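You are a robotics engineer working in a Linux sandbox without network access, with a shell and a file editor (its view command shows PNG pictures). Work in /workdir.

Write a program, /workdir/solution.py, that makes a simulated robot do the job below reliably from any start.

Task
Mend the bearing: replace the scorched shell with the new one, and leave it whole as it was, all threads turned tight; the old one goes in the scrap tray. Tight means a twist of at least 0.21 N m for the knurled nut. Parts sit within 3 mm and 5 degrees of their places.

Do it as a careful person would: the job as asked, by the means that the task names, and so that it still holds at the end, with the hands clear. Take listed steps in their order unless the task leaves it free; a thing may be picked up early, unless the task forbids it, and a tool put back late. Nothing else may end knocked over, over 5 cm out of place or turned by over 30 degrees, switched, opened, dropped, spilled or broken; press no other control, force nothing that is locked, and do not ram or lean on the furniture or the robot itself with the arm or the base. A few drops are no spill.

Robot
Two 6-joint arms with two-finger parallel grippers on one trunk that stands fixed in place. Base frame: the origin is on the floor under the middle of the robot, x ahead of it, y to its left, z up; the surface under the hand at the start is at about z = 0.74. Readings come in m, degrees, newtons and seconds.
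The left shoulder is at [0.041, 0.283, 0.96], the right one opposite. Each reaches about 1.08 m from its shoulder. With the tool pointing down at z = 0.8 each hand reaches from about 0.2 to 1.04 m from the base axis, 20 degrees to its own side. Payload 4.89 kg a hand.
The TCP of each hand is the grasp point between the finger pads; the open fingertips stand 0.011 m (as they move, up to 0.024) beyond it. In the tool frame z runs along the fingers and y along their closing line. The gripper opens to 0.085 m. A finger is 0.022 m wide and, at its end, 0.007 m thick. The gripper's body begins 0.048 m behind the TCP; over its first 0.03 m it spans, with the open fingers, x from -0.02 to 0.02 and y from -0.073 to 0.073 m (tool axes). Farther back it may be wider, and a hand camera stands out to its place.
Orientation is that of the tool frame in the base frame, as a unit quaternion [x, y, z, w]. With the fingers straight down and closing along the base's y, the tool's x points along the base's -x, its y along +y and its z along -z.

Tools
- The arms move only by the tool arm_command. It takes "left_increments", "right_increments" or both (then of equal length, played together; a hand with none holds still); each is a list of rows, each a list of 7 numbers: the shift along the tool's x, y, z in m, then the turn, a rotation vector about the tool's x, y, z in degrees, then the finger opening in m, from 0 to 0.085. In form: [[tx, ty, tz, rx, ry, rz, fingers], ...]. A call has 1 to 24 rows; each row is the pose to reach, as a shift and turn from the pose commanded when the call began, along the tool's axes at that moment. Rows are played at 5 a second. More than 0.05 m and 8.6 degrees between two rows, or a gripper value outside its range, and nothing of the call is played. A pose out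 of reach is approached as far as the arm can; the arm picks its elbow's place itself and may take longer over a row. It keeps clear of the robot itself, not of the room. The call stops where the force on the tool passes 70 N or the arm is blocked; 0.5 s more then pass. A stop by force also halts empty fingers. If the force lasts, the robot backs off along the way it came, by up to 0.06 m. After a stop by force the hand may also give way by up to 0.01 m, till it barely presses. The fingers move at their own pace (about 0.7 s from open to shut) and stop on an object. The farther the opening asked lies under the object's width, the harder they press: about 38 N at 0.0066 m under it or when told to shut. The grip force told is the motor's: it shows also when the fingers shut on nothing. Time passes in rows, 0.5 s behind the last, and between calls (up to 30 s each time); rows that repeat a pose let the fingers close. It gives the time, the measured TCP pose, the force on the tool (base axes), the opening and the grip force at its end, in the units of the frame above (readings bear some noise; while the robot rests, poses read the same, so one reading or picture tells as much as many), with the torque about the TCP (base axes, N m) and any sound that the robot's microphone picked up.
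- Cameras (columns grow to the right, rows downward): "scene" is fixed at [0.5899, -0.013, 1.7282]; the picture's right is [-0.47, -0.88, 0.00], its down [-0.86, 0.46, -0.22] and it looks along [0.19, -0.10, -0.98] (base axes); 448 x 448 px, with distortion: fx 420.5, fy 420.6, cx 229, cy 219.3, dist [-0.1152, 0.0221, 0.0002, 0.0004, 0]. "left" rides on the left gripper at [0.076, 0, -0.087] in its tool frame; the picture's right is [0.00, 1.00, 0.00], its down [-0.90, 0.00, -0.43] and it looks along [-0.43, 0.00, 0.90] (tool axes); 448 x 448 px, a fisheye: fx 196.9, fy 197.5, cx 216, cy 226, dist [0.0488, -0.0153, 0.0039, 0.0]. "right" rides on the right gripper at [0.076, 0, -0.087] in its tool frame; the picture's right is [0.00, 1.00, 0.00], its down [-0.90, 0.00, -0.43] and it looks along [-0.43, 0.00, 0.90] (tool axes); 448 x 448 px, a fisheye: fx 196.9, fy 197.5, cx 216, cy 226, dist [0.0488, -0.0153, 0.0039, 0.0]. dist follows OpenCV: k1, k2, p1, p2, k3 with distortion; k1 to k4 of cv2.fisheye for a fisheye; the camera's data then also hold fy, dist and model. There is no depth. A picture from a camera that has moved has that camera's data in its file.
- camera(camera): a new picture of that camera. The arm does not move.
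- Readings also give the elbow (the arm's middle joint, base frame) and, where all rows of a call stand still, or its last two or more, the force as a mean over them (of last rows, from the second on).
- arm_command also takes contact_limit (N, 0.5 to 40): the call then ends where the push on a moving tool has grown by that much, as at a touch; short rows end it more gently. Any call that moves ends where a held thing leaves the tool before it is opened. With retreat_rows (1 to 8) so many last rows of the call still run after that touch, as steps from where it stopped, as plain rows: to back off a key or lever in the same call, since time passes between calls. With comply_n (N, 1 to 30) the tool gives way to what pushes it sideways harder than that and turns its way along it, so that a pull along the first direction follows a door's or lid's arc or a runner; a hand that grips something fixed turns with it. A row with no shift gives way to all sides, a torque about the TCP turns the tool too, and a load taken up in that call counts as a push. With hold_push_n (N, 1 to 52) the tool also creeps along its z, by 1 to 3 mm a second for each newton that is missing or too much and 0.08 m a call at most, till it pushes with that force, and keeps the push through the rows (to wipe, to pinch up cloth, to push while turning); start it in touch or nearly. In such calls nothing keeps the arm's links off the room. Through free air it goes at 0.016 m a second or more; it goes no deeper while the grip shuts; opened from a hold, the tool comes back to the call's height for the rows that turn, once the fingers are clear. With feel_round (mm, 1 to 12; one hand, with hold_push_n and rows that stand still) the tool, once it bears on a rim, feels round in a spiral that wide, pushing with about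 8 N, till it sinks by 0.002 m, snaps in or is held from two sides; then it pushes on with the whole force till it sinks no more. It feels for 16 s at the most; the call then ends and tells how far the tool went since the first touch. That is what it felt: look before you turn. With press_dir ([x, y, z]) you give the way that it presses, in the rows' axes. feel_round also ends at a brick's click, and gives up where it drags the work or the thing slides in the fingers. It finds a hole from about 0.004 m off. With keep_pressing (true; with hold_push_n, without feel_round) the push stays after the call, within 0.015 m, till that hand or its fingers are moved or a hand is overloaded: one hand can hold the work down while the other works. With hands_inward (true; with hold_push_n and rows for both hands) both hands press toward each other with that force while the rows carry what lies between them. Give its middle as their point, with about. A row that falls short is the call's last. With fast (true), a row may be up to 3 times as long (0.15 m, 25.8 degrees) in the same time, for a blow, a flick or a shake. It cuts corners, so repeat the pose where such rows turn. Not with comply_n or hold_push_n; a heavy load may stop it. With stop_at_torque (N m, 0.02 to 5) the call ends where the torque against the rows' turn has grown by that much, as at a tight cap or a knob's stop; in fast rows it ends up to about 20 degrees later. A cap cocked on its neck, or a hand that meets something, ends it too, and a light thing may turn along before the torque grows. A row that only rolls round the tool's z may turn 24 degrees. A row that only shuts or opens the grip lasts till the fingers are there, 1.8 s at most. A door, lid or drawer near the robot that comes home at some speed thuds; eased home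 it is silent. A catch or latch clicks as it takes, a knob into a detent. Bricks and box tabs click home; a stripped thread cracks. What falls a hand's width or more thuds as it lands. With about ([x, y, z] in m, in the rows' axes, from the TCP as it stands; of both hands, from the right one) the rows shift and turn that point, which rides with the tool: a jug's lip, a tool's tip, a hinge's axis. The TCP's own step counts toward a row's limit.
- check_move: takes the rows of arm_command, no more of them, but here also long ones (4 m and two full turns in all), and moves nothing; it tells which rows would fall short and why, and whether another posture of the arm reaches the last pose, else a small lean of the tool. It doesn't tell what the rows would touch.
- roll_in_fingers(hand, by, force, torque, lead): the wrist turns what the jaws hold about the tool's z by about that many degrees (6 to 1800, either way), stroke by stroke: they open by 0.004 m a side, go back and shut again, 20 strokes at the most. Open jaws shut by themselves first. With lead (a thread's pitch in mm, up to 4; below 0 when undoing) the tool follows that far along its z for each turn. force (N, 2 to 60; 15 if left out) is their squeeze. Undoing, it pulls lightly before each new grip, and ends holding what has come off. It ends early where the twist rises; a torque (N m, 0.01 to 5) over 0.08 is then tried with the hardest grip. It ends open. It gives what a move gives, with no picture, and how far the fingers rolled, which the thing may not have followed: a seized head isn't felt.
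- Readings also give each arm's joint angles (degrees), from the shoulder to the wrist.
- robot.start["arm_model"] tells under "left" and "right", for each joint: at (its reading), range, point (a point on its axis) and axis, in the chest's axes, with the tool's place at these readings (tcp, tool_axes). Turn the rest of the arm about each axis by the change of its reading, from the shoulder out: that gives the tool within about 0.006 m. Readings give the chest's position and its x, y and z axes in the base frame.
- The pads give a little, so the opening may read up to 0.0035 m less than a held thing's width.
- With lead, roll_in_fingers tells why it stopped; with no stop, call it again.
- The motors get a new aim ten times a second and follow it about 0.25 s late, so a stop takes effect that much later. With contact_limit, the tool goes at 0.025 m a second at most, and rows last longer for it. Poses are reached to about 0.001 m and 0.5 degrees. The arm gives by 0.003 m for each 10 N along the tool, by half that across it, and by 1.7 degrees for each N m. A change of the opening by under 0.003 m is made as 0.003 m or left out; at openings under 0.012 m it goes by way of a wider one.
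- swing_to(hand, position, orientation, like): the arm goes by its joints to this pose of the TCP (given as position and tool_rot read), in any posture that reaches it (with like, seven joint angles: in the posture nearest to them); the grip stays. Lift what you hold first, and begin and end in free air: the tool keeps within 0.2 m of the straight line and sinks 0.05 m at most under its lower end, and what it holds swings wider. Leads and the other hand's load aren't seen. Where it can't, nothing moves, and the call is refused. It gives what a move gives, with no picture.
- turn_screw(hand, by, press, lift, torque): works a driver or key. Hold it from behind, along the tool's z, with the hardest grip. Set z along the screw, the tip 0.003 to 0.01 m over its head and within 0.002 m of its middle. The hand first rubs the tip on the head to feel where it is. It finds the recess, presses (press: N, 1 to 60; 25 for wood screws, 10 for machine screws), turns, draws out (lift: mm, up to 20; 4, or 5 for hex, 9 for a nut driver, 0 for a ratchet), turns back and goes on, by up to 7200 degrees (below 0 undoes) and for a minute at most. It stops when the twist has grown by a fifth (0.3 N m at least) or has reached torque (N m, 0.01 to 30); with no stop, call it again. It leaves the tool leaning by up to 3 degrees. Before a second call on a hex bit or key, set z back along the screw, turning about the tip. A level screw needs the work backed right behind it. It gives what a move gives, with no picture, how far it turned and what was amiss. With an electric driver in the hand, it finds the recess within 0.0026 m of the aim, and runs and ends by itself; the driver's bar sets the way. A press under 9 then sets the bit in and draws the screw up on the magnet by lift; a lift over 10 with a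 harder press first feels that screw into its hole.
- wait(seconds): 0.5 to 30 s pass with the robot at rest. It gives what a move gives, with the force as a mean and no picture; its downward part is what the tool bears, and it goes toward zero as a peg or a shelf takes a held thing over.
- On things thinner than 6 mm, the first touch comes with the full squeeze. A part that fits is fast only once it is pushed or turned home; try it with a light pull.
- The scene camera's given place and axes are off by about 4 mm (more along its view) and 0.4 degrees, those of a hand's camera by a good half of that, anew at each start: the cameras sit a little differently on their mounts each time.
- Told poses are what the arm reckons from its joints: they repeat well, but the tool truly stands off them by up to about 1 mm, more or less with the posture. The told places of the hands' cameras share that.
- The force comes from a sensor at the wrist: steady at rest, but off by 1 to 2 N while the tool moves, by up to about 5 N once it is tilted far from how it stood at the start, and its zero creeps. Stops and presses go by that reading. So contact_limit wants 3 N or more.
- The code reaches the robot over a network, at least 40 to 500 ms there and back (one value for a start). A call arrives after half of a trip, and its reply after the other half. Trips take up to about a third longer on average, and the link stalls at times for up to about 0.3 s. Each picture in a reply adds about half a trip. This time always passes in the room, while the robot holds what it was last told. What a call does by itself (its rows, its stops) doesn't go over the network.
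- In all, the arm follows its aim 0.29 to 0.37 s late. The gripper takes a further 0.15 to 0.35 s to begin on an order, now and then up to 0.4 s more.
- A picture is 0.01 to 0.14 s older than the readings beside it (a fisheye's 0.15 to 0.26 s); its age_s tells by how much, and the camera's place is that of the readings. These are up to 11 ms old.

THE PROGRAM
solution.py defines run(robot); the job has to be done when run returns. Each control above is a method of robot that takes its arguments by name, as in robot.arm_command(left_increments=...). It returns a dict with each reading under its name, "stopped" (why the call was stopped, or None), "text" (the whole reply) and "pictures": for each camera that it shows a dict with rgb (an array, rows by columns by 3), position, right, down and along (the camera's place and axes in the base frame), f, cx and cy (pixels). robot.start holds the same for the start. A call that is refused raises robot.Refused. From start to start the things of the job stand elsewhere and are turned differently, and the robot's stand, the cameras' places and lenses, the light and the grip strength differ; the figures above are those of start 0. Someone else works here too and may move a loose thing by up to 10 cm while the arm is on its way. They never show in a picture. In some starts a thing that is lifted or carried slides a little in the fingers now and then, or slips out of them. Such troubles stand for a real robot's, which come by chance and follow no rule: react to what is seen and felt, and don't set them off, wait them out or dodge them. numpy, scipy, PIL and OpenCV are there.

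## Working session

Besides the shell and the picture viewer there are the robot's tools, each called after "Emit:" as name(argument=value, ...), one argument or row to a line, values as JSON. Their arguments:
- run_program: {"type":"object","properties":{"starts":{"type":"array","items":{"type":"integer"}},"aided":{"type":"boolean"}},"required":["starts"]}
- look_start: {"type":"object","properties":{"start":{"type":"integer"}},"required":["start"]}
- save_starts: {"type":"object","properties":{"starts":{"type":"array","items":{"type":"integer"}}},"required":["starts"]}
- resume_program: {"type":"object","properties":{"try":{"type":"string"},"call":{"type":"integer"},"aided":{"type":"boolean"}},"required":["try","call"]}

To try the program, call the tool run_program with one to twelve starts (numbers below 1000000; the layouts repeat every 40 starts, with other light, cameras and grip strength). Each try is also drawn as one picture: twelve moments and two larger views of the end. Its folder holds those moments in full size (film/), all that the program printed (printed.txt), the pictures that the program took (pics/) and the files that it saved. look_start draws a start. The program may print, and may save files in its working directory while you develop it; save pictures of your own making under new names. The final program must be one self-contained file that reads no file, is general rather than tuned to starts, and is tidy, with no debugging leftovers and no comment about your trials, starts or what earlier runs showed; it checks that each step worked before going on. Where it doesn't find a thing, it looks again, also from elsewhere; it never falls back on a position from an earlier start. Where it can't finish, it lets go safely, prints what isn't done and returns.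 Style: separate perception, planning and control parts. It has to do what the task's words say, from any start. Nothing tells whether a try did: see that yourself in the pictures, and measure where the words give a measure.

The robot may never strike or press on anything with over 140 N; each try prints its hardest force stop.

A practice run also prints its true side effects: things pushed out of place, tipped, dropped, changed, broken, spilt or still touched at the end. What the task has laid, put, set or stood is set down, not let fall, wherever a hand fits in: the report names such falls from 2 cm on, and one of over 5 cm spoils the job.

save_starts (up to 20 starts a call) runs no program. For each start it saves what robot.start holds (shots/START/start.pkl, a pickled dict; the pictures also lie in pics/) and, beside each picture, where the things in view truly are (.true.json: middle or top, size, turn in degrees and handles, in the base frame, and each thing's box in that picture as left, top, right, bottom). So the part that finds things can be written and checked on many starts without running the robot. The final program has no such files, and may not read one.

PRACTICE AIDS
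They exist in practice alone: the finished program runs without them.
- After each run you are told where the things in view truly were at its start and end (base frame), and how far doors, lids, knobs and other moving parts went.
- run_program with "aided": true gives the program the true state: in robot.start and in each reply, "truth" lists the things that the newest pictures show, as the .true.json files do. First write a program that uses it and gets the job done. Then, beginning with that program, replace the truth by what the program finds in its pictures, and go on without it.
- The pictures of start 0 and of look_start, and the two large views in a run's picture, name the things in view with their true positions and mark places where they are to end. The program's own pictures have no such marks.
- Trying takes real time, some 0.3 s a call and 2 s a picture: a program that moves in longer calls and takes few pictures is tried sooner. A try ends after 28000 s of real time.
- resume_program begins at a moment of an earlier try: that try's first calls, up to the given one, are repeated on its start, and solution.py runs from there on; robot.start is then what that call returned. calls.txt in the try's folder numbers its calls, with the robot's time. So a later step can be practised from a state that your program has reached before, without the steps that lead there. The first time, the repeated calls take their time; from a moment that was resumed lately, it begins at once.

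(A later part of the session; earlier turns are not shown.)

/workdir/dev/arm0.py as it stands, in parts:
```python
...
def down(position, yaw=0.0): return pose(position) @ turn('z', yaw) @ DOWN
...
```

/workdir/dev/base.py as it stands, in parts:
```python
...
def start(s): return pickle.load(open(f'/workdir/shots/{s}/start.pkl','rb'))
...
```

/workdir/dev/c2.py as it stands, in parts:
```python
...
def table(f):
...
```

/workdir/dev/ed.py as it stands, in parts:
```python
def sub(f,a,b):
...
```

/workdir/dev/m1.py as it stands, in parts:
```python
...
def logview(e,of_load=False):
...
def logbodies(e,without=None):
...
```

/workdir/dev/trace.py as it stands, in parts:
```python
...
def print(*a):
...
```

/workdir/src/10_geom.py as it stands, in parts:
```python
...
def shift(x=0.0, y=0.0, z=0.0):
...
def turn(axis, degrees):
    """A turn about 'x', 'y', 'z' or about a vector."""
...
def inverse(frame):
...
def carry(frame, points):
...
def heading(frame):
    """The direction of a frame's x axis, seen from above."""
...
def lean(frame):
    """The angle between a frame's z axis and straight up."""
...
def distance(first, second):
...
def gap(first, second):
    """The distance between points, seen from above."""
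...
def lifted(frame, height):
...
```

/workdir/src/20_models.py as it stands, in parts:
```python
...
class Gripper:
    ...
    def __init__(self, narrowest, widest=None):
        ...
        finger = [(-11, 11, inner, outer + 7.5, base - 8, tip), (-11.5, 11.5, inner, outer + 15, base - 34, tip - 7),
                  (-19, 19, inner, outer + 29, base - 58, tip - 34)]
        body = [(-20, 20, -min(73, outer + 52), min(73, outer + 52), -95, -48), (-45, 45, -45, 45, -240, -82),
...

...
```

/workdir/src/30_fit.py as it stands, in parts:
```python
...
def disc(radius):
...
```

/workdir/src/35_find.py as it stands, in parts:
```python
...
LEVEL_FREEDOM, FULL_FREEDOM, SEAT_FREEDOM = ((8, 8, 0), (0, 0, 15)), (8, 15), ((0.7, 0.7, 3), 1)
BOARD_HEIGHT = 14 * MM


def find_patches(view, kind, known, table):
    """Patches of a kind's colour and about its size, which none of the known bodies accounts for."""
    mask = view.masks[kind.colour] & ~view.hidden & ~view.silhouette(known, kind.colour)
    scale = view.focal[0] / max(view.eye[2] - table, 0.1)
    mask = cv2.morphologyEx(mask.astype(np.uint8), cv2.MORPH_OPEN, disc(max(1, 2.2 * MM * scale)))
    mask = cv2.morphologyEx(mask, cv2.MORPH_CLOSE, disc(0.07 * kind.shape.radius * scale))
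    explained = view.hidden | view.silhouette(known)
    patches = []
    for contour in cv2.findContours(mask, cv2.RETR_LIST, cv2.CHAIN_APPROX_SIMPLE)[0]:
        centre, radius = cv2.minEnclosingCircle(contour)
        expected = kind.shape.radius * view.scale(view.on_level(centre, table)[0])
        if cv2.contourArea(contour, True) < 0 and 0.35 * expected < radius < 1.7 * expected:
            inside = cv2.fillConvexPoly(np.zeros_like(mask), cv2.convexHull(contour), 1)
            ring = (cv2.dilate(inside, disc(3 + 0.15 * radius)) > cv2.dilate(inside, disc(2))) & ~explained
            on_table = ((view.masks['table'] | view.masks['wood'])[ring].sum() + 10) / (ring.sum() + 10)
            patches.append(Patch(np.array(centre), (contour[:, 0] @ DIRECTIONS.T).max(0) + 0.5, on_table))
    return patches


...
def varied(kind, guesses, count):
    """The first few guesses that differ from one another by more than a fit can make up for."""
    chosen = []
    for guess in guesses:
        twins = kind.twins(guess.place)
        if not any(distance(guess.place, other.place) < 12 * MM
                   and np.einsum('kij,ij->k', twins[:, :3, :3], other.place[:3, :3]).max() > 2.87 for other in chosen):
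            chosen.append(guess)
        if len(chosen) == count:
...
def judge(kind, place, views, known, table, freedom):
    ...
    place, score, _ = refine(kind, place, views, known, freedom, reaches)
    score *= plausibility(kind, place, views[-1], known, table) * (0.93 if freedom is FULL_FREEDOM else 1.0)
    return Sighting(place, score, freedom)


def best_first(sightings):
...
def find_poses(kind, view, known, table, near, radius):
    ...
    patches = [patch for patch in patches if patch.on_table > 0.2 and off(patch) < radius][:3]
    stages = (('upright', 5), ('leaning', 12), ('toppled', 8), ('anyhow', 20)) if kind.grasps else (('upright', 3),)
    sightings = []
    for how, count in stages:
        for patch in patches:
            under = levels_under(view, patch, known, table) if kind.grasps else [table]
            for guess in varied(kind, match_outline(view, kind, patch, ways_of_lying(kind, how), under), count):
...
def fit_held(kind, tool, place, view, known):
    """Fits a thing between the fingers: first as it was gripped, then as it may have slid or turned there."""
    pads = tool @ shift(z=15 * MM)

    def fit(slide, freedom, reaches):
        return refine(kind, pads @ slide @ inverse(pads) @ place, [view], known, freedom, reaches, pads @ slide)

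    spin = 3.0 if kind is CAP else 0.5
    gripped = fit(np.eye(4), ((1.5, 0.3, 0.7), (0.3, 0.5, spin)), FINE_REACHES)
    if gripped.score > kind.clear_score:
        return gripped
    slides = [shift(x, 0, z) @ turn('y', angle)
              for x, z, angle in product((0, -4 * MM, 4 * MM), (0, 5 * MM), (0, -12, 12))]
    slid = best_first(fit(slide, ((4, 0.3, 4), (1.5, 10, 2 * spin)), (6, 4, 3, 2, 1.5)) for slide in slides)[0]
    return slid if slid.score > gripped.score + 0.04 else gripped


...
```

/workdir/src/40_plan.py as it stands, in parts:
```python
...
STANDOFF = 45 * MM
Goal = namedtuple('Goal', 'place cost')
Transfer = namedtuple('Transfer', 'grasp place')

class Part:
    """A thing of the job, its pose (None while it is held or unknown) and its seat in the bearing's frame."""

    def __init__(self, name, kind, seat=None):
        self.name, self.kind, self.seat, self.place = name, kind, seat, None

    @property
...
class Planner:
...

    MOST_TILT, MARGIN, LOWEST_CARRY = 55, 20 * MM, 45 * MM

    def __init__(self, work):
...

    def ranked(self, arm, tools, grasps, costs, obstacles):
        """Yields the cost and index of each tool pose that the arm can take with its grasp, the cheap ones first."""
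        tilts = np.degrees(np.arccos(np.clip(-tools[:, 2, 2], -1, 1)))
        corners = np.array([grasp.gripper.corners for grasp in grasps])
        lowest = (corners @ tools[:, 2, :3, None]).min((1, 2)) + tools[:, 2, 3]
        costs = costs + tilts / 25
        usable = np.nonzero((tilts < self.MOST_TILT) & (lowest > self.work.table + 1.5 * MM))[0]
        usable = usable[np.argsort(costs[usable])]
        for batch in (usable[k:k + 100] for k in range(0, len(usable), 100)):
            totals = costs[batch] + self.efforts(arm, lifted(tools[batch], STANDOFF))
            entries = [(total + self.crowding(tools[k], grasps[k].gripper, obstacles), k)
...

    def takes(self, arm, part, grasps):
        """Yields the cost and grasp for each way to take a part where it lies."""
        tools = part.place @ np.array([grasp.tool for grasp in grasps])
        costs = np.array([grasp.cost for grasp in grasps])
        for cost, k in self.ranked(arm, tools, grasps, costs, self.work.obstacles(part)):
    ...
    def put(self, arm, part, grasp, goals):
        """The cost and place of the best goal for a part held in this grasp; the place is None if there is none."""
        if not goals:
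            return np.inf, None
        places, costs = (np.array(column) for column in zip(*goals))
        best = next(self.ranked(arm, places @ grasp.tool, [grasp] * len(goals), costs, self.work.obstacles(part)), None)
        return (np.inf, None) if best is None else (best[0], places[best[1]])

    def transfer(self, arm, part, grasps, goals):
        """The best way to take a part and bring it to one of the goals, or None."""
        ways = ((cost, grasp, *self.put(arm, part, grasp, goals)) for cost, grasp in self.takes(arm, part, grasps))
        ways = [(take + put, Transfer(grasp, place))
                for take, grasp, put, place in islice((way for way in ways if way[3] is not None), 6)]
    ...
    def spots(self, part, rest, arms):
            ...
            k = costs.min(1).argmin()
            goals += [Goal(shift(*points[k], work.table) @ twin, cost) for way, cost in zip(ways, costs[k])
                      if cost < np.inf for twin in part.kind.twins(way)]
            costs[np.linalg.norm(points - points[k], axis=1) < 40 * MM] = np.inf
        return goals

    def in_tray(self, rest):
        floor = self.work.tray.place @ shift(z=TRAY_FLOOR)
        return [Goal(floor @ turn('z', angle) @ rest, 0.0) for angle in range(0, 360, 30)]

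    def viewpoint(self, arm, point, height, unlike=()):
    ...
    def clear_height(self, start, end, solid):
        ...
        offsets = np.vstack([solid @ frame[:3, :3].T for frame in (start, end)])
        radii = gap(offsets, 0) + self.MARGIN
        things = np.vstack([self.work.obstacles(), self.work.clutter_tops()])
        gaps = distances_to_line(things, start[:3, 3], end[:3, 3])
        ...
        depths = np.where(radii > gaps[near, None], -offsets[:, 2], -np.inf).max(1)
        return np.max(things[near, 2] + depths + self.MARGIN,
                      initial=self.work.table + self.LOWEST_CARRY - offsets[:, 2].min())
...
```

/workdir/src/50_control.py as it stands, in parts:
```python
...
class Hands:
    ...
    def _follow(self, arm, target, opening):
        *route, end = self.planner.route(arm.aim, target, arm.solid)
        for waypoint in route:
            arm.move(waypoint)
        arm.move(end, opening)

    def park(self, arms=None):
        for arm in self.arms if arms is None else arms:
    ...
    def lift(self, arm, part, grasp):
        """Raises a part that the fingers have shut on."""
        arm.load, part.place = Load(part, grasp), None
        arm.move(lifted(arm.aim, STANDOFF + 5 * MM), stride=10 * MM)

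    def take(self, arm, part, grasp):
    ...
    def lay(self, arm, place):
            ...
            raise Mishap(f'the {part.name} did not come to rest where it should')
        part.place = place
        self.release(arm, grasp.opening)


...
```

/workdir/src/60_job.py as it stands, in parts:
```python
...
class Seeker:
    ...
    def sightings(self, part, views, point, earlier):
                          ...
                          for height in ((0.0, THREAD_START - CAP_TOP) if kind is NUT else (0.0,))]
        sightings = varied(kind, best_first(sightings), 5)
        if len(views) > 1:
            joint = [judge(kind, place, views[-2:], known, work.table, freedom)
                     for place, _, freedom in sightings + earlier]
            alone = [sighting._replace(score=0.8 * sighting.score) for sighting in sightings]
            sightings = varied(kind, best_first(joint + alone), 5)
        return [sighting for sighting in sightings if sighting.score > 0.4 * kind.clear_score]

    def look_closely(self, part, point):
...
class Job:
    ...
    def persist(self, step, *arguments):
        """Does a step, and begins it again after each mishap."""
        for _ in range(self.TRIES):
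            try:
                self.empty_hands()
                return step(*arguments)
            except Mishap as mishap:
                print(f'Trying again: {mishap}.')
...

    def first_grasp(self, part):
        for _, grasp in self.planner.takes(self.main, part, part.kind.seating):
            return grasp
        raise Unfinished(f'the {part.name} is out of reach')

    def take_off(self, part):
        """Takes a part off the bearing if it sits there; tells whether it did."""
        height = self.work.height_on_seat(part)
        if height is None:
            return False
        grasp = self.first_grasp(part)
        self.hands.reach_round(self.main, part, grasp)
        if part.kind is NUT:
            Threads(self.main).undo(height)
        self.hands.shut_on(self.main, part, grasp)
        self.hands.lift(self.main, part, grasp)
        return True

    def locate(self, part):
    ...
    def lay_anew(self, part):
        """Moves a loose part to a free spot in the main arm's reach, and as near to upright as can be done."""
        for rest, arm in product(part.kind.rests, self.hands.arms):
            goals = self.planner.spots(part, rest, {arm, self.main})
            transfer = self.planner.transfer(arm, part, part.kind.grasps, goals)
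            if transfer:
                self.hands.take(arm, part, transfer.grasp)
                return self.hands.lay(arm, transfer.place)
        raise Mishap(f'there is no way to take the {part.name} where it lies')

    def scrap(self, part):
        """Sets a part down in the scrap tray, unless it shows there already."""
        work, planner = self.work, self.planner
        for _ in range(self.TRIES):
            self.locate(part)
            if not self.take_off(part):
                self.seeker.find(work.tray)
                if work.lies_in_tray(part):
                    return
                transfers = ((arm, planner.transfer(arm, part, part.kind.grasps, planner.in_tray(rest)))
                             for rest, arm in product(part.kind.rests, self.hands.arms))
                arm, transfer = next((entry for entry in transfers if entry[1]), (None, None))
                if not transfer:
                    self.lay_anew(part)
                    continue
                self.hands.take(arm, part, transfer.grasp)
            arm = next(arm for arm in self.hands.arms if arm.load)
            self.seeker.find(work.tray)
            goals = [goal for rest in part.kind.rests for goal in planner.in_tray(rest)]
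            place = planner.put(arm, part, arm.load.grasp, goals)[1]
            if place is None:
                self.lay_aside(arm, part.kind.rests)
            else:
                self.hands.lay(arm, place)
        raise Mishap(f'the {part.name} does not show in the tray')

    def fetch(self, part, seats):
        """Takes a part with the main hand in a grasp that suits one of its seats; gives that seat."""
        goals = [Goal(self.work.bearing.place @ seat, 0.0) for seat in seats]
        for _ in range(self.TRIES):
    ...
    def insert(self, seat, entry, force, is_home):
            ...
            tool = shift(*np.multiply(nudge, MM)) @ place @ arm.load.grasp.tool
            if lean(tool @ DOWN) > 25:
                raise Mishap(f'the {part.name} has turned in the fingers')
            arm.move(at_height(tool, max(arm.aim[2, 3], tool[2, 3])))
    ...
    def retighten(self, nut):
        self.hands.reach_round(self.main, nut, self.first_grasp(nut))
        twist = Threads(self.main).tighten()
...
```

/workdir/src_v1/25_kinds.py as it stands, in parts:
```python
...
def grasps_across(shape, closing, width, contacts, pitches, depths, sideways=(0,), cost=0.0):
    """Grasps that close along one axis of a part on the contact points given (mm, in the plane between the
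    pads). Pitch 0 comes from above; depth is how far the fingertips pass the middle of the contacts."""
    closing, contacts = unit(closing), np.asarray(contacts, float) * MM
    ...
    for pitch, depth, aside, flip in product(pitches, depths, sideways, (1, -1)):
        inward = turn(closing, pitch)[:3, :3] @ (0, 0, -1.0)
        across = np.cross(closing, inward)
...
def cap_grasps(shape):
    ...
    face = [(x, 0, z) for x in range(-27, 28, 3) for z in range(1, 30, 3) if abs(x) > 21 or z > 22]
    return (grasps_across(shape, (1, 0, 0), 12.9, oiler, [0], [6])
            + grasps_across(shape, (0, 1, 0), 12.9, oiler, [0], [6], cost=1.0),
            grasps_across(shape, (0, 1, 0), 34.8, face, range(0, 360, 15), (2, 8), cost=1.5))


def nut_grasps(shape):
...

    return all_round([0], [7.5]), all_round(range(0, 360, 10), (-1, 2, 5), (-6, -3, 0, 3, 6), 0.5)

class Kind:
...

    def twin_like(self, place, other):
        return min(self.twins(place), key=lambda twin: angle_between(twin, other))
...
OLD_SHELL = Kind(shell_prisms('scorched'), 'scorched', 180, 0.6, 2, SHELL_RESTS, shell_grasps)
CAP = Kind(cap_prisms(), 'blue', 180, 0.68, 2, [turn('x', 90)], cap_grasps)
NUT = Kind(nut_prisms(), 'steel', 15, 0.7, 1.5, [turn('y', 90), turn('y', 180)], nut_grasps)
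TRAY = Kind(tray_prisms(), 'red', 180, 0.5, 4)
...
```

View /workdir/view/a.png

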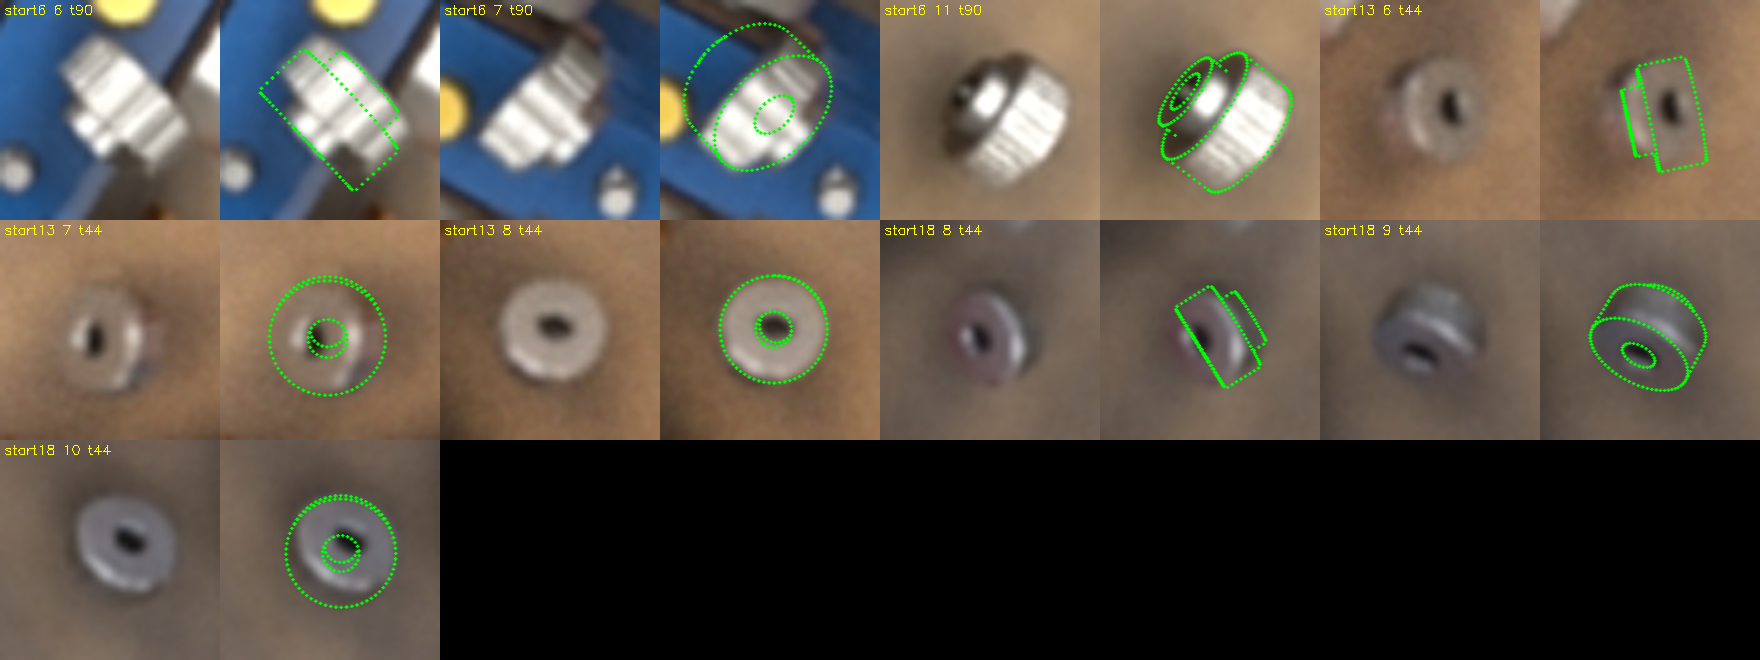

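```bash
cd /workdir && rm -rf src_v2 && cp -r src src_v2 && cat > /tmp/e1.py <<'EOF'
exec(open('/workdir/dev/ed.py').read())
# gripper: the links close in behind the pads
sub('20_models.py',"(-19, 19, inner, outer + 29, base - 58, tip - 34)]","(-19, 19, min(inner, 8), outer + 29, base - 58, tip - 34)]")

# kinds
sub('25_kinds.py','''    pads). Pitch 0 comes from above; depth is how far the fingertips pass the middle of the contacts."""''',
'''    pads). Pitch 0 comes from above, or else from the side; depth is how far the fingertips pass the middle
    of the contacts."""''')
sub('25_kinds.py',"inward = turn(closing, pitch)[:3, :3] @ (0, 0, -1.0)","inward = turn(closing, pitch)[:3, :3] @ ((0, -1.0, 0) if closing[2] else (0, 0, -1.0))")
sub('25_kinds.py','''    return (grasps_across(shape, (1, 0, 0), 12.9, oiler, [0], [6])
            + grasps_across(shape, (0, 1, 0), 12.9, oiler, [0], [6], cost=1.0),
            grasps_across(shape, (0, 1, 0), 34.8, face, range(0, 360, 15), (2, 8), cost=1.5))
''','''    others = grasps_across(shape, (0, 1, 0), 34.8, face, range(0, 360, 15), (2, 8), cost=1.5)
    others += grasps_across(shape, (1, 0, 0), 12.9, oiler, (-50, -45, -40, 40, 45, 50), (1, 2.5), (-5, -3, 3, 5), cost=1.5)
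    for side, pitch in ((1, 0), (-1, 180)):
        crown = [(x, side * y, 25.8) for x in (-9, 9) for y in (8, 17)]
        others += grasps_across(shape, (0, 0, 1), 8.4, crown, [pitch], [4.6], cost=1.5)
    return (grasps_across(shape, (1, 0, 0), 12.9, oiler, [0], [6])
            + grasps_across(shape, (0, 1, 0), 12.9, oiler, [0], [6], cost=1.0), others)
''')
sub('25_kinds.py',"all_round(range(0, 360, 10), (-1, 2, 5), (-6, -3, 0, 3, 6), 0.5)","all_round(range(0, 360, 15), (0.7, 3, 6), (-5.5, -3, 0, 3, 5.5), 0.5)")
sub('25_kinds.py',"[turn('x', 90)], cap_grasps)","[turn('x', 90), turn('x', 128.5)], cap_grasps)")
sub('25_kinds.py',"[turn('y', 90), turn('y', 180)], nut_grasps)","[turn('y', 44), turn('y', 90), turn('y', 180)], nut_grasps)")

# finding
sub('35_find.py','''def find_patches(view, kind, known, table):
    """Patches of a kind's colour and about its size, which none of the known bodies accounts for."""
    mask = view.masks[kind.colour] & ~view.hidden & ~view.silhouette(known, kind.colour)
    scale = view.focal[0] / max(view.eye[2] - table, 0.1)
    mask = cv2.morphologyEx(mask.astype(np.uint8), cv2.MORPH_OPEN, disc(max(1, 2.2 * MM * scale)))
    mask = cv2.morphologyEx(mask, cv2.MORPH_CLOSE, disc(0.07 * kind.shape.radius * scale))
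    explained = view.hidden | view.silhouette(known)
    patches = []
    for contour in cv2.findContours(mask, cv2.RETR_LIST, cv2.CHAIN_APPROX_SIMPLE)[0]:
        centre, radius = cv2.minEnclosingCircle(contour)
        expected = kind.shape.radius * view.scale(view.on_level(centre, table)[0])
        if cv2.contourArea(contour, True) < 0 and 0.35 * expected < radius < 1.7 * expected:
            inside = cv2.fillConvexPoly(np.zeros_like(mask), cv2.convexHull(contour), 1)
            ring = (cv2.dilate(inside, disc(3 + 0.15 * radius)) > cv2.dilate(inside, disc(2))) & ~explained
            on_table = ((view.masks['table'] | view.masks['wood'])[ring].sum() + 10) / (ring.sum() + 10)
            patches.append(Patch(np.array(centre), (contour[:, 0] @ DIRECTIONS.T).max(0) + 0.5, on_table))
    return patches
''','''def unexplained_colour(view, kind, known, scale):
    """A mask of where a kind's colour shows outside the known bodies, without specks and small holes."""
    mask = view.masks[kind.colour] & ~view.hidden & ~view.silhouette(known, kind.colour)
    mask = cv2.morphologyEx(mask.astype(np.uint8), cv2.MORPH_OPEN, disc(max(1, 2.2 * MM * scale)))
    mask = cv2.morphologyEx(mask, cv2.MORPH_CLOSE, disc(0.07 * kind.shape.radius * scale))
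    gaps = ndimage.label(mask == 0)[0]
    return mask | (np.bincount(gaps.ravel()) < (16 * MM * scale) ** 2)[gaps]


def find_patches(view, kind, known, table):
    """Patches of a kind's colour and about its size, which none of the known bodies accounts for. Larger areas
    are slimmed down step by step, which frees a thing that touches something of its own colour."""
    scale = view.focal[0] / max(view.eye[2] - table, 0.1)
    mask, explained = unexplained_colour(view, kind, known, scale), view.hidden | view.silhouette(known)
    patches = []
    for slimming in np.round(np.array([0, 5, 9]) * MM * scale):
        for contour in cv2.findContours(cv2.erode(mask, disc(slimming)), cv2.RETR_LIST, cv2.CHAIN_APPROX_SIMPLE)[0]:
            centre, radius = cv2.minEnclosingCircle(contour)
            expected = kind.shape.radius * view.scale(view.on_level(centre, table)[0])
            if cv2.contourArea(contour, True) <= 0 and 0.35 * expected < radius + slimming < 1.7 * expected:
                inside = cv2.dilate(cv2.fillConvexPoly(np.zeros_like(mask), cv2.convexHull(contour), 1), disc(slimming))
                ring = (cv2.dilate(inside, disc(3 + 0.15 * expected)) > cv2.dilate(inside, disc(2))) & ~explained
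                on_table = ((view.masks['table'] | view.masks['wood'])[ring].sum() + 10) / (ring.sum() + 10)
                extents = (contour[:, 0] @ DIRECTIONS.T).max(0) + slimming + 0.5
                patches.append(Patch(np.array(centre), extents, on_table))
                mask[inside > 0] = 0
    return patches
''')
sub('35_find.py','''    score *= plausibility(kind, place, views[-1], known, table) * (0.93 if freedom is FULL_FREEDOM else 1.0)
    return''','''    score *= plausibility(kind, place, views[-1], known, table) * (0.93 if freedom is FULL_FREEDOM else 1.0)
    if kind is NUT and lean(place) > 150:
        score *= FAINT_COLLAR
    return''')
sub('35_find.py','''BOARD_HEIGHT = 14 * MM
''','''BOARD_HEIGHT = 14 * MM
FAINT_COLLAR = 1.28  # An upturned nut's collar is steel on steel, so that its edge never shows in full.
''')
sub('35_find.py','''    stages = (('upright', 5), ('leaning', 12), ('toppled', 8), ('anyhow', 20)) if kind.grasps else (('upright', 3),)
    sightings = []
    for how, count in stages:
        for patch in patches:
''','''    rounds = [(('upright', 5), ('toppled', 16)), (('leaning', 12), ('anyhow', 20))] if kind.grasps else [[('upright', 3)]]
    sightings = []
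    for stages in rounds:
        for (how, count), patch in product(stages, patches):
''')
sub('35_find.py','''    """Fits a thing between the fingers: first as it was gripped, then as it may have slid or turned there."""
    pads = tool @ shift(z=15 * MM)

    def fit(slide, freedom, reaches):
        return refine(kind, pads @ slide @ inverse(pads) @ place, [view], known, freedom, reaches, pads @ slide)

    spin = 3.0 if kind is CAP else 0.5
    gripped = fit(np.eye(4), ((1.5, 0.3, 0.7), (0.3, 0.5, spin)), FINE_REACHES)
    if gripped.score > kind.clear_score:
        return gripped
    slides = [shift(x, 0, z) @ turn('y', angle)
              for x, z, angle in product((0, -4 * MM, 4 * MM), (0, 5 * MM), (0, -12, 12))]
    slid = best_first(fit(slide, ((4, 0.3, 4), (1.5, 10, 2 * spin)), (6, 4, 3, 2, 1.5)) for slide in slides)[0]
    return slid if slid.score > gripped.score + 0.04 else gripped
''','''    """Fits a thing between the fingers: first as it was gripped, then as it may have slid or turned there."""
    pads, spin = tool @ shift(z=15 * MM), 3.0 if kind is CAP else 0.5
    firm, loose = ((1.5, 0.3, 0.7), (0.3, 0.5, spin)), ((4, 0.3, 4), (1.5, 10, 2 * spin))
    gripped = refine(kind, place, [view], known, firm, FINE_REACHES, pads)
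    if gripped.score > kind.clear_score:
        return gripped
    slides = [pads @ shift(x, 0, z) @ turn('y', angle) @ inverse(pads)
              for x, z, angle in product((0, -4 * MM, 4 * MM), (0, 5 * MM), (0, -12, 12))]
    others = [refine(kind, slide @ place, [view], known, loose, (6, 4, 3, 2, 1.5), pads) for slide in slides]
    others = [other for other in others if distance(pads, other.place @ inverse(place) @ pads) < 11 * MM]
    if kind is NUT:
        others.append(refine(kind, place @ shift(z=NUT_HEIGHT) @ turn('x', 180), [view], known, firm, pivot=pads))
    return max([gripped, *(other._replace(score=other.score - 0.04) for other in others)], key=lambda fit: fit.score)
''')

# planning
sub('40_plan.py','''Goal = namedtuple('Goal', 'place cost')
''','''Goal = namedtuple('Goal', 'places cost')
Goal.__doc__ = 'Poses for a part that are as good as one another, and their cost.'
''')
sub('40_plan.py','''    """A thing of the job, its pose (None while it is held or unknown) and its seat in the bearing's frame."""

    def __init__(self, name, kind, seat=None):
        self.name, self.kind, self.seat, self.place = name, kind, seat, None
''','''    """A thing of the job: its seat in the bearing's frame, its pose (None while it is held or unknown), and
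    whether the hand that had it last set it down."""

    def __init__(self, name, kind, seat=None):
        self.name, self.kind, self.seat = name, kind, seat
        self.place, self.set_down = None, False
''')
sub('40_plan.py','''    def ranked(self, arm, tools, grasps, costs, obstacles):
        """Yields the cost and index of each tool pose that the arm can take with its grasp, the cheap ones first."""
        tilts = np.degrees(np.arccos(np.clip(-tools[:, 2, 2], -1, 1)))
        corners = np.array([grasp.gripper.corners for grasp in grasps])
        lowest = (corners @ tools[:, 2, :3, None]).min((1, 2)) + tools[:, 2, 3]
        costs = costs + tilts / 25
        usable = np.nonzero((tilts < self.MOST_TILT) & (lowest > self.work.table + 1.5 * MM))[0]
        usable = usable[np.argsort(costs[usable])]
        for batch in (usable[k:k + 100] for k in range(0, len(usable), 100)):
''','''    def tilt_costs(self, tools, grasps):
        """The cost of each tool pose's tilt; endless where it is too flat, or its gripper would touch the table."""
        tilts = np.degrees(np.arccos(np.clip(-tools[:, 2, 2], -1, 1)))
        steep = np.nonzero(tilts < self.MOST_TILT)[0]
        lowest = np.array([(grasps[k].gripper.corners @ tools[k, 2, :3]).min() + tools[k, 2, 3] for k in steep])
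        costs = np.full(len(tools), np.inf)
        costs[steep] = np.where(lowest > self.work.table + 1.3 * MM, tilts[steep] / 25, np.inf)
        return costs

    def suited(self, grasps, goals):
        """The grasps in which the table lets a part stand as one of the goals has it."""
        ways_up = {tuple(np.round(place[2], 3)): place for goal in goals for place in goal.places}
        tools = np.array([grasp.tool for grasp in grasps])
        costs = [self.tilt_costs(place @ tools, grasps) for place in ways_up.values()]
        return [grasp for grasp, *own in zip(grasps, *costs) if min(own, default=np.inf) < np.inf]

    def ranked(self, arm, tools, grasps, costs, obstacles):
        """Yields the cost and index of each tool pose that the arm can take with its grasp, the cheap ones first."""
        costs = costs + self.tilt_costs(tools, grasps)
        usable = np.argsort(costs)[:np.isfinite(costs).sum()]
        for batch in (usable[k:k + 100] for k in range(0, len(usable), 100)):
''')
sub('40_plan.py','''    def takes(self, arm, part, grasps):
        """Yields the cost and grasp for each way to take a part where it lies."""
        tools = part.place @ np.array([grasp.tool for grasp in grasps])
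''','''    def takes(self, arm, part, place, grasps):
        """Yields the cost and grasp for each way to take a part that lies at this place."""
        tools = place @ np.reshape([grasp.tool for grasp in grasps], (-1, 4, 4))
''')
sub('40_plan.py','''        if not goals:
            return np.inf, None
        places, costs = (np.array(column) for column in zip(*goals))
        best = next(self.ranked(arm, places @ grasp.tool, [grasp] * len(goals), costs, self.work.obstacles(part)), None)
''','''        places = np.reshape([place for goal in goals for place in goal.places], (-1, 4, 4))
        costs = np.array([goal.cost for goal in goals for _ in goal.places])
        best = next(self.ranked(arm, places @ grasp.tool, [grasp] * len(costs), costs, self.work.obstacles(part)), None)
''')
sub('40_plan.py','''        ways = ((cost, grasp, *self.put(arm, part, grasp, goals)) for cost, grasp in self.takes(arm, part, grasps))
''','''        takes = self.takes(arm, part, part.place, self.suited(grasps, goals))
        ways = ((cost, grasp, *self.put(arm, part, grasp, goals)) for cost, grasp in takes)
''')
sub('40_plan.py','''            goals += [Goal(shift(*points[k], work.table) @ twin, cost) for way, cost in zip(ways, costs[k])
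                      if cost < np.inf for twin in part.kind.twins(way)]
''','''            goals += [Goal(part.kind.twins(shift(*points[k], work.table) @ way), cost)
                      for way, cost in zip(ways, costs[k]) if cost < np.inf]
''')
sub('40_plan.py','''    def in_tray(self, rest):
        floor = self.work.tray.place @ shift(z=TRAY_FLOOR)
        return [Goal(floor @ turn('z', angle) @ rest, 0.0) for angle in range(0, 360, 30)]
''','''    def steps_to_upright(self, part, arm, main):
        """Yields lists of goals for an arm that moves a part, the better ones first: upright; lying so that the
        main arm can set it upright next; lying in any way."""
        upright = self.spots(part, part.kind.rests[0], {arm, main})
        yield upright
        lying = [goal for rest in part.kind.rests[1:] for goal in self.spots(part, rest, {arm, main})]
        righting = self.suited(part.kind.grasps, upright)
        onward = [next(self.takes(main, part, goal.places[0], righting), (np.inf,))[0] for goal in lying]
        yield [Goal(goal.places, goal.cost + cost) for goal, cost in zip(lying, onward) if cost < np.inf]
        yield lying

    def in_tray(self, part):
        floor = self.work.tray.place @ shift(z=TRAY_FLOOR)
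        return [Goal(part.kind.twins(floor @ turn('z', angle) @ rest), 0.0)
                for rest in part.kind.rests for angle in range(0, 360, 30)]
''')
sub('40_plan.py','''    MOST_TILT, MARGIN, LOWEST_CARRY = 55, 20 * MM, 45 * MM
''','''    MOST_TILT, SIDE_ROOM, HEADROOM, LOWEST_CARRY = 55, 20 * MM, 10 * MM, 50 * MM
''')
sub('40_plan.py',"radii = gap(offsets, 0) + self.MARGIN","radii = gap(offsets, 0) + self.SIDE_ROOM")
sub('40_plan.py',"self.work.obstacles(), self.work.clutter_tops()])","self.work.obstacles(), self.work.clutter_tops() + (0, 0, self.HEADROOM)])")
sub('40_plan.py',"depths + self.MARGIN,","depths + self.HEADROOM,")

# control
sub('50_control.py','''        *route, end = self.planner.route(arm.aim, target, arm.solid)
        for waypoint in route:
            arm.move(waypoint)
        arm.move(end, opening)
''','''        *route, end = self.planner.route(arm.aim, target, arm.solid)
        stride = 20 * MM if arm.load else 40 * MM
        for waypoint in route:
            arm.move(waypoint, stride=stride)
        arm.move(end, opening, stride)
''')
sub('50_control.py','''        """Raises a part that the fingers have shut on."""
        arm.load, part.place = Load(part, grasp), None
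        arm.move(lifted(arm.aim, STANDOFF + 5 * MM), stride=10 * MM)
''','''        """Raises a part that the fingers have shut on, no higher than it has to go to be clear."""
        arm.load, part.place, part.set_down = Load(part, grasp), None, False
        height = max(self.planner.clear_height(arm.aim, arm.aim, arm.solid), arm.aim[2, 3] + 5 * MM)
        arm.move(at_height(arm.aim, height), stride=10 * MM)
''')
sub('50_control.py','''        part.place = place
        self.release(arm, grasp.opening)
''','''        part.place, part.set_down = place, True
        self.release(arm, grasp.opening)

    def let_go(self, arm):
        """Lowers the load where it is till it rests on something, and leaves it there."""
        arm.feel_to(lifted(arm.aim, self.planner.work.table - 10 * MM - carry(arm.aim, arm.solid)[:, 2].min()), self.TOUCH)
        self.release(arm, arm.load.grasp.opening)
''')

# job
sub('60_job.py','''        sightings = varied(kind, best_first(sightings), 5)
        if len(views) > 1:
            joint = [judge(kind, place, views[-2:], known, work.table, freedom)
                     for place, _, freedom in sightings + earlier]
            alone = [sighting._replace(score=0.8 * sighting.score) for sighting in sightings]
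            sightings = varied(kind, best_first(joint + alone), 5)
        return [sighting for sighting in sightings if sighting.score > 0.4 * kind.clear_score]
''','''        if part.set_down:
            sightings.append(judge(kind, part.place, views[-1:], known, work.table, LEVEL_FREEDOM))
        sightings = varied(kind, best_first(sightings), 8)
        if len(views) > 1:
            joint = [judge(kind, place, views[-2:], known, work.table, freedom)
                     for place, _, freedom in sightings + earlier]
            sightings = joint + [sighting._replace(score=0.8 * sighting.score) for sighting in sightings]
        if part.set_down:
            sightings = [sighting._replace(score=1.1 * sighting.score) if kind.alike(sighting.place, part.place)
                         else sighting for sighting in sightings]
        return [sighting for sighting in varied(kind, best_first(sightings), 8) if sighting.score > 0.4 * kind.clear_score]
''')
sub('25_kinds.py','''    def twin_like(self''','''    def alike(self, place, other):
        """Whether two poses differ by no more than a fit can make up for."""
        return (distance(place, other) < 12 * MM
                and np.einsum('kij,ij->k', self.twins(place)[:, :3, :3], other[:3, :3]).max() > 2.87)

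    def twin_like(self''')
sub('35_find.py','''    """The first few guesses that differ from one another by more than a fit can make up for."""
    chosen = []
    for guess in guesses:
        twins = kind.twins(guess.place)
        if not any(distance(guess.place, other.place) < 12 * MM
                   and np.einsum('kij,ij->k', twins[:, :3, :3], other.place[:3, :3]).max() > 2.87 for other in chosen):
''','''    """The first few guesses that differ from one another."""
    chosen = []
    for guess in guesses:
        if not any(kind.alike(guess.place, other.place) for other in chosen):
''')
sub('60_job.py','''    def first_grasp(self, part):
        for _, grasp in self.planner.takes(self.main, part, part.kind.seating):
            return grasp
        raise Unfinished(f'the {part.name} is out of reach')

    def take_off(self, part):
        """Takes a part off the bearing if it sits there; tells whether it did."""
        height = self.work.height_on_seat(part)
        if height is None:
            return False
        grasp = self.first_grasp(part)
        self.hands.reach_round(self.main, part, grasp)
        if part.kind is NUT:
            Threads(self.main).undo(height)
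        self.hands.shut_on(self.main, part, grasp)
        self.hands.lift(self.main, part, grasp)
        return True
''','''    def reach_round_nut(self, nut):
        """Brings the main hand's fingers round a nut that is on its stud; gives their grasp."""
        nut.place = lifted(self.work.seat(nut), self.work.height_on_seat(nut))
        for _, grasp in self.planner.takes(self.main, nut, nut.place, NUT.seating):
            self.hands.reach_round(self.main, nut, grasp)
            return grasp
        raise Unfinished(f'the {nut.name} is out of reach')

    def take_off(self, part):
        """Takes a part straight off the bearing if it sits there squarely; tells whether it did."""
        height = self.work.height_on_seat(part)
        if height is None:
            return False
        if part.kind is NUT:
            grasp = self.reach_round_nut(part)
            Threads(self.main).undo(height)
            self.hands.shut_on(self.main, part, grasp)
            self.hands.lift(self.main, part, grasp)
            return True
        for _, grasp in self.planner.takes(self.main, part, part.place, part.kind.seating):
            self.hands.take(self.main, part, grasp)
            return True
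        return False
''')
sub('60_job.py','''        for rest, arm in product(part.kind.rests, self.hands.arms):
            goals = self.planner.spots(part, rest, {arm, self.main})
            transfer = self.planner.transfer(arm, part, part.kind.grasps, goals)
            if transfer:
                self.hands.take(arm, part, transfer.grasp)
                return self.hands.lay(arm, transfer.place)
''','''        choices = [(arm, self.planner.steps_to_upright(part, arm, self.main)) for arm in self.hands.arms]
        for arm, steps in 3 * choices:
            transfer = self.planner.transfer(arm, part, part.kind.grasps, next(steps))
            if transfer:
                self.hands.take(arm, part, transfer.grasp)
                return self.hands.lay(arm, transfer.place)
''')
sub('60_job.py','''        """Sets a part down in the scrap tray, unless it shows there already."""
        work, planner = self.work, self.planner
        for _ in range(self.TRIES):
            self.locate(part)
            if not self.take_off(part):
                self.seeker.find(work.tray)
                if work.lies_in_tray(part):
                    return
                transfers = ((arm, planner.transfer(arm, part, part.kind.grasps, planner.in_tray(rest)))
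                             for rest, arm in product(part.kind.rests, self.hands.arms))
                arm, transfer = next((entry for entry in transfers if entry[1]), (None, None))
                if not transfer:
                    self.lay_anew(part)
                    continue
                self.hands.take(arm, part, transfer.grasp)
            arm = next(arm for arm in self.hands.arms if arm.load)
            self.seeker.find(work.tray)
            goals = [goal for rest in part.kind.rests for goal in planner.in_tray(rest)]
            place = planner.put(arm, part, arm.load.grasp, goals)[1]
            if place is None:
                self.lay_aside(arm, part.kind.rests)
            else:
                self.hands.lay(arm, place)
        raise Mishap(f'the {part.name} does not show in the tray')
''','''        """Sets a part down in the scrap tray, and makes sure that it shows there."""
        work = self.work
        for _ in range(self.TRIES):
            self.locate(part)
            if not self.take_off(part):
                self.seeker.find(work.tray)
                in_tray = work.lies_in_tray(part)
                if in_tray and part.set_down:
                    return
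                if not self.take_for_tray(part):
                    if in_tray:
                        return
                    self.lay_anew(part)
                    continue
            arm = next(arm for arm in self.hands.arms if arm.load)
            self.seeker.find(work.tray)
            place = self.planner.put(arm, part, arm.load.grasp, self.planner.in_tray(part))[1]
            if place is None:
                self.lay_aside(arm, part.kind.rests)
            else:
                self.hands.lay(arm, place)
        raise Mishap(f'the {part.name} does not show in the tray')

    def take_for_tray(self, part):
        """Takes a loose part in a grasp in which it can be set down in the tray; tells whether there was one."""
        for arm in self.hands.arms:
            transfer = self.planner.transfer(arm, part, part.kind.grasps, self.planner.in_tray(part))
            if transfer:
                self.hands.take(arm, part, transfer.grasp)
                return True
        return False
''')
sub('60_job.py',"goals = [Goal(self.work.bearing.place @ seat, 0.0) for seat in seats]","goals = [Goal(self.work.bearing.place @ np.array(seats), 0.0)]")
sub('60_job.py','''            if lean(tool @ DOWN) > 25:
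''','''            if lean(tool @ DOWN) > 25 or self.planner.efforts(arm, lifted(tool, entry)[None])[0] == np.inf:
''')
sub('60_job.py',"self.hands.reach_round(self.main, nut, self.first_grasp(nut))","self.reach_round_nut(nut)")
sub('60_job.py','''        for _ in range(self.TRIES):
            try:
                self.empty_hands()
                return self.hands.park()
''','''        for count in range(self.TRIES):
            try:
                for arm in self.hands.arms:
                    if arm.load and count >= 2:
                        self.hands.let_go(arm)
                self.empty_hands()
                return self.hands.park()
''')
EOF
python3 /tmp/e1.py && cat > dev/t2.py <<'EOF'
# uprighting plans from all rests, offline, in a logged workplace
exec(open('dev/m1.py').read().split("if __name__")[0])
run=sys.argv[1]; s=int(run.split('start')[1]); L=pickle.load(open(f'runs/{run}/log.pkl','rb')); st=start(s%40)
w=Workplace(); pl=Planner(w)
for k,e in enumerate(L[:7]): w.map.add(logview(e),logbodies(e if k else L[1]),e['table'])
e=L[6]; w.table=e['table']; w.bearing.kind=HOUSING
for p in w.parts: p.place=e['places'][p.name]
class A:
    def __init__(s,h): s.hand=h; s.chain=Chain(st,h); s.roll=0
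arms=[A('left'),A('right')]
def f(T): return '[%.0f %.0f %.1f] h%.0f l%.0f'%(*(T[:3,3]*1000),heading(T),lean(T))
rng=np.random.default_rng(1)
for part in (w.nuts[0],w.cap,w.new_shell):
    keep=part.place; print(part.name,len(part.kind.grasps))
    for r,rest in enumerate(part.kind.rests[1:]):
      for rep in range(2):
        part.place=shift(*(w.bearing.place[:2,3]+(-0.11,rng.uniform(-.1,.1))),w.table)@turn('z',rng.uniform(0,360))@rest
        out='  rest l%.0f:'%lean(rest); t0=time.time()
        for step in range(4):
            ch=[(a,pl.steps_to_upright(part,a,arms[0])) for a in arms]
            for n,(a,steps) in enumerate(3*ch):
                t=pl.transfer(a,part,part.kind.grasps,next(steps))
                if t: break
            if not t: out+=' NONE'; break
            out+=' | %s tier%d c%.1f w%.0f tilt %.0f->%.0f l%.0f'%(a.hand[0],n//2,t.grasp.cost,t.grasp.width*1000,lean(part.place@t.grasp.tool@DOWN),lean(t.place@t.grasp.tool@DOWN),lean(t.place))
            part.place=t.place
            if lean(t.place)<1: break
        print(out,'%.1fs'%(time.time()-t0))
    part.place=keep
EOF
python3 dev/t2.py 012_start9
```

```text
Still running in the background as job /tmp/bash_jobs.1000/cb330d3838c3 (pid 4488).
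```

```bash
cd /workdir; ls; J=/tmp/bash_jobs.1000/cb330d3838c3; ls $J; cat $J/stdout | tail -50; cat $J/stderr | tail; cat $J/rc; ps aux | grep python | head
```

```text
dev
pics
runs
shots
solution.py
src
src_v1
src_v2
start0
view
pid
rc
stderr
stdout
waiter
first nut 7824
  rest l44: | l tier0 c1.6 w28 tilt 1->45 l0 3.6s
  rest l44: | l tier0 c2.2 w28 tilt 11->45 l0 3.5s
  rest l90: | l tier0 c1.6 w28 tilt 45->45 l0 2.1s
  rest l90: | l tier0 c1.6 w28 tilt 45->45 l0 3.1s
  rest l180: | l tier2 c1.6 w28 tilt 0->0 l180 | l tier2 c1.6 w28 tilt 0->0 l180 | l tier2 c1.6 w28 tilt 0->0 l180 | l tier2 c1.6 w28 tilt 0->0 l180 265.0s
  rest l180: | l tier2 c1.6 w28 tilt 0->0 l180 | l tier2 c1.6 w28 tilt 0->0 l180 | l tier2 c1.6 w28 tilt 0->0 l180 | l tier2 c1.6 w28 tilt 0->0 l180 268.1s
cap 130
  rest l90: | l tier0 c2.6 w13 tilt 45->45 l0 1.5s
  rest l90: | l tier1 c2.0 w8 tilt 0->0 l90 | l tier0 c2.6 w13 tilt 45->45 l0 6.0s
  rest l128: NONE 7.6s
  rest l128: NONE 8.0s
new shell 760
  rest l90: | l tier0 c0.6 w45 tilt 45->45 l0 2.1s
  rest l90: | l tier1 c0.6 w45 tilt 0->0 l90 | l tier0 c0.6 w45 tilt 45->45 l0 8.5s
  rest l90: | l tier0 c1.9 w50 tilt 45->45 l0 1.0s
  rest l90: | l tier1 c1.5 w50 tilt 0->0 l90 | l tier0 c1.9 w50 tilt 45->45 l0 7.8s
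  rest l180: | r tier1 c1.9 w50 tilt 45->45 l90 | l tier0 c1.9 w50 tilt 45->45 l0 13.7s
  rest l180: | l tier1 c0.6 w45 tilt 45->45 l90 | l tier0 c0.7 w45 tilt 45->45 l0 8.7s
0
agent     4528  0.0  0.0   4320  2664 ?        S    18:51   0:00 grep python
```

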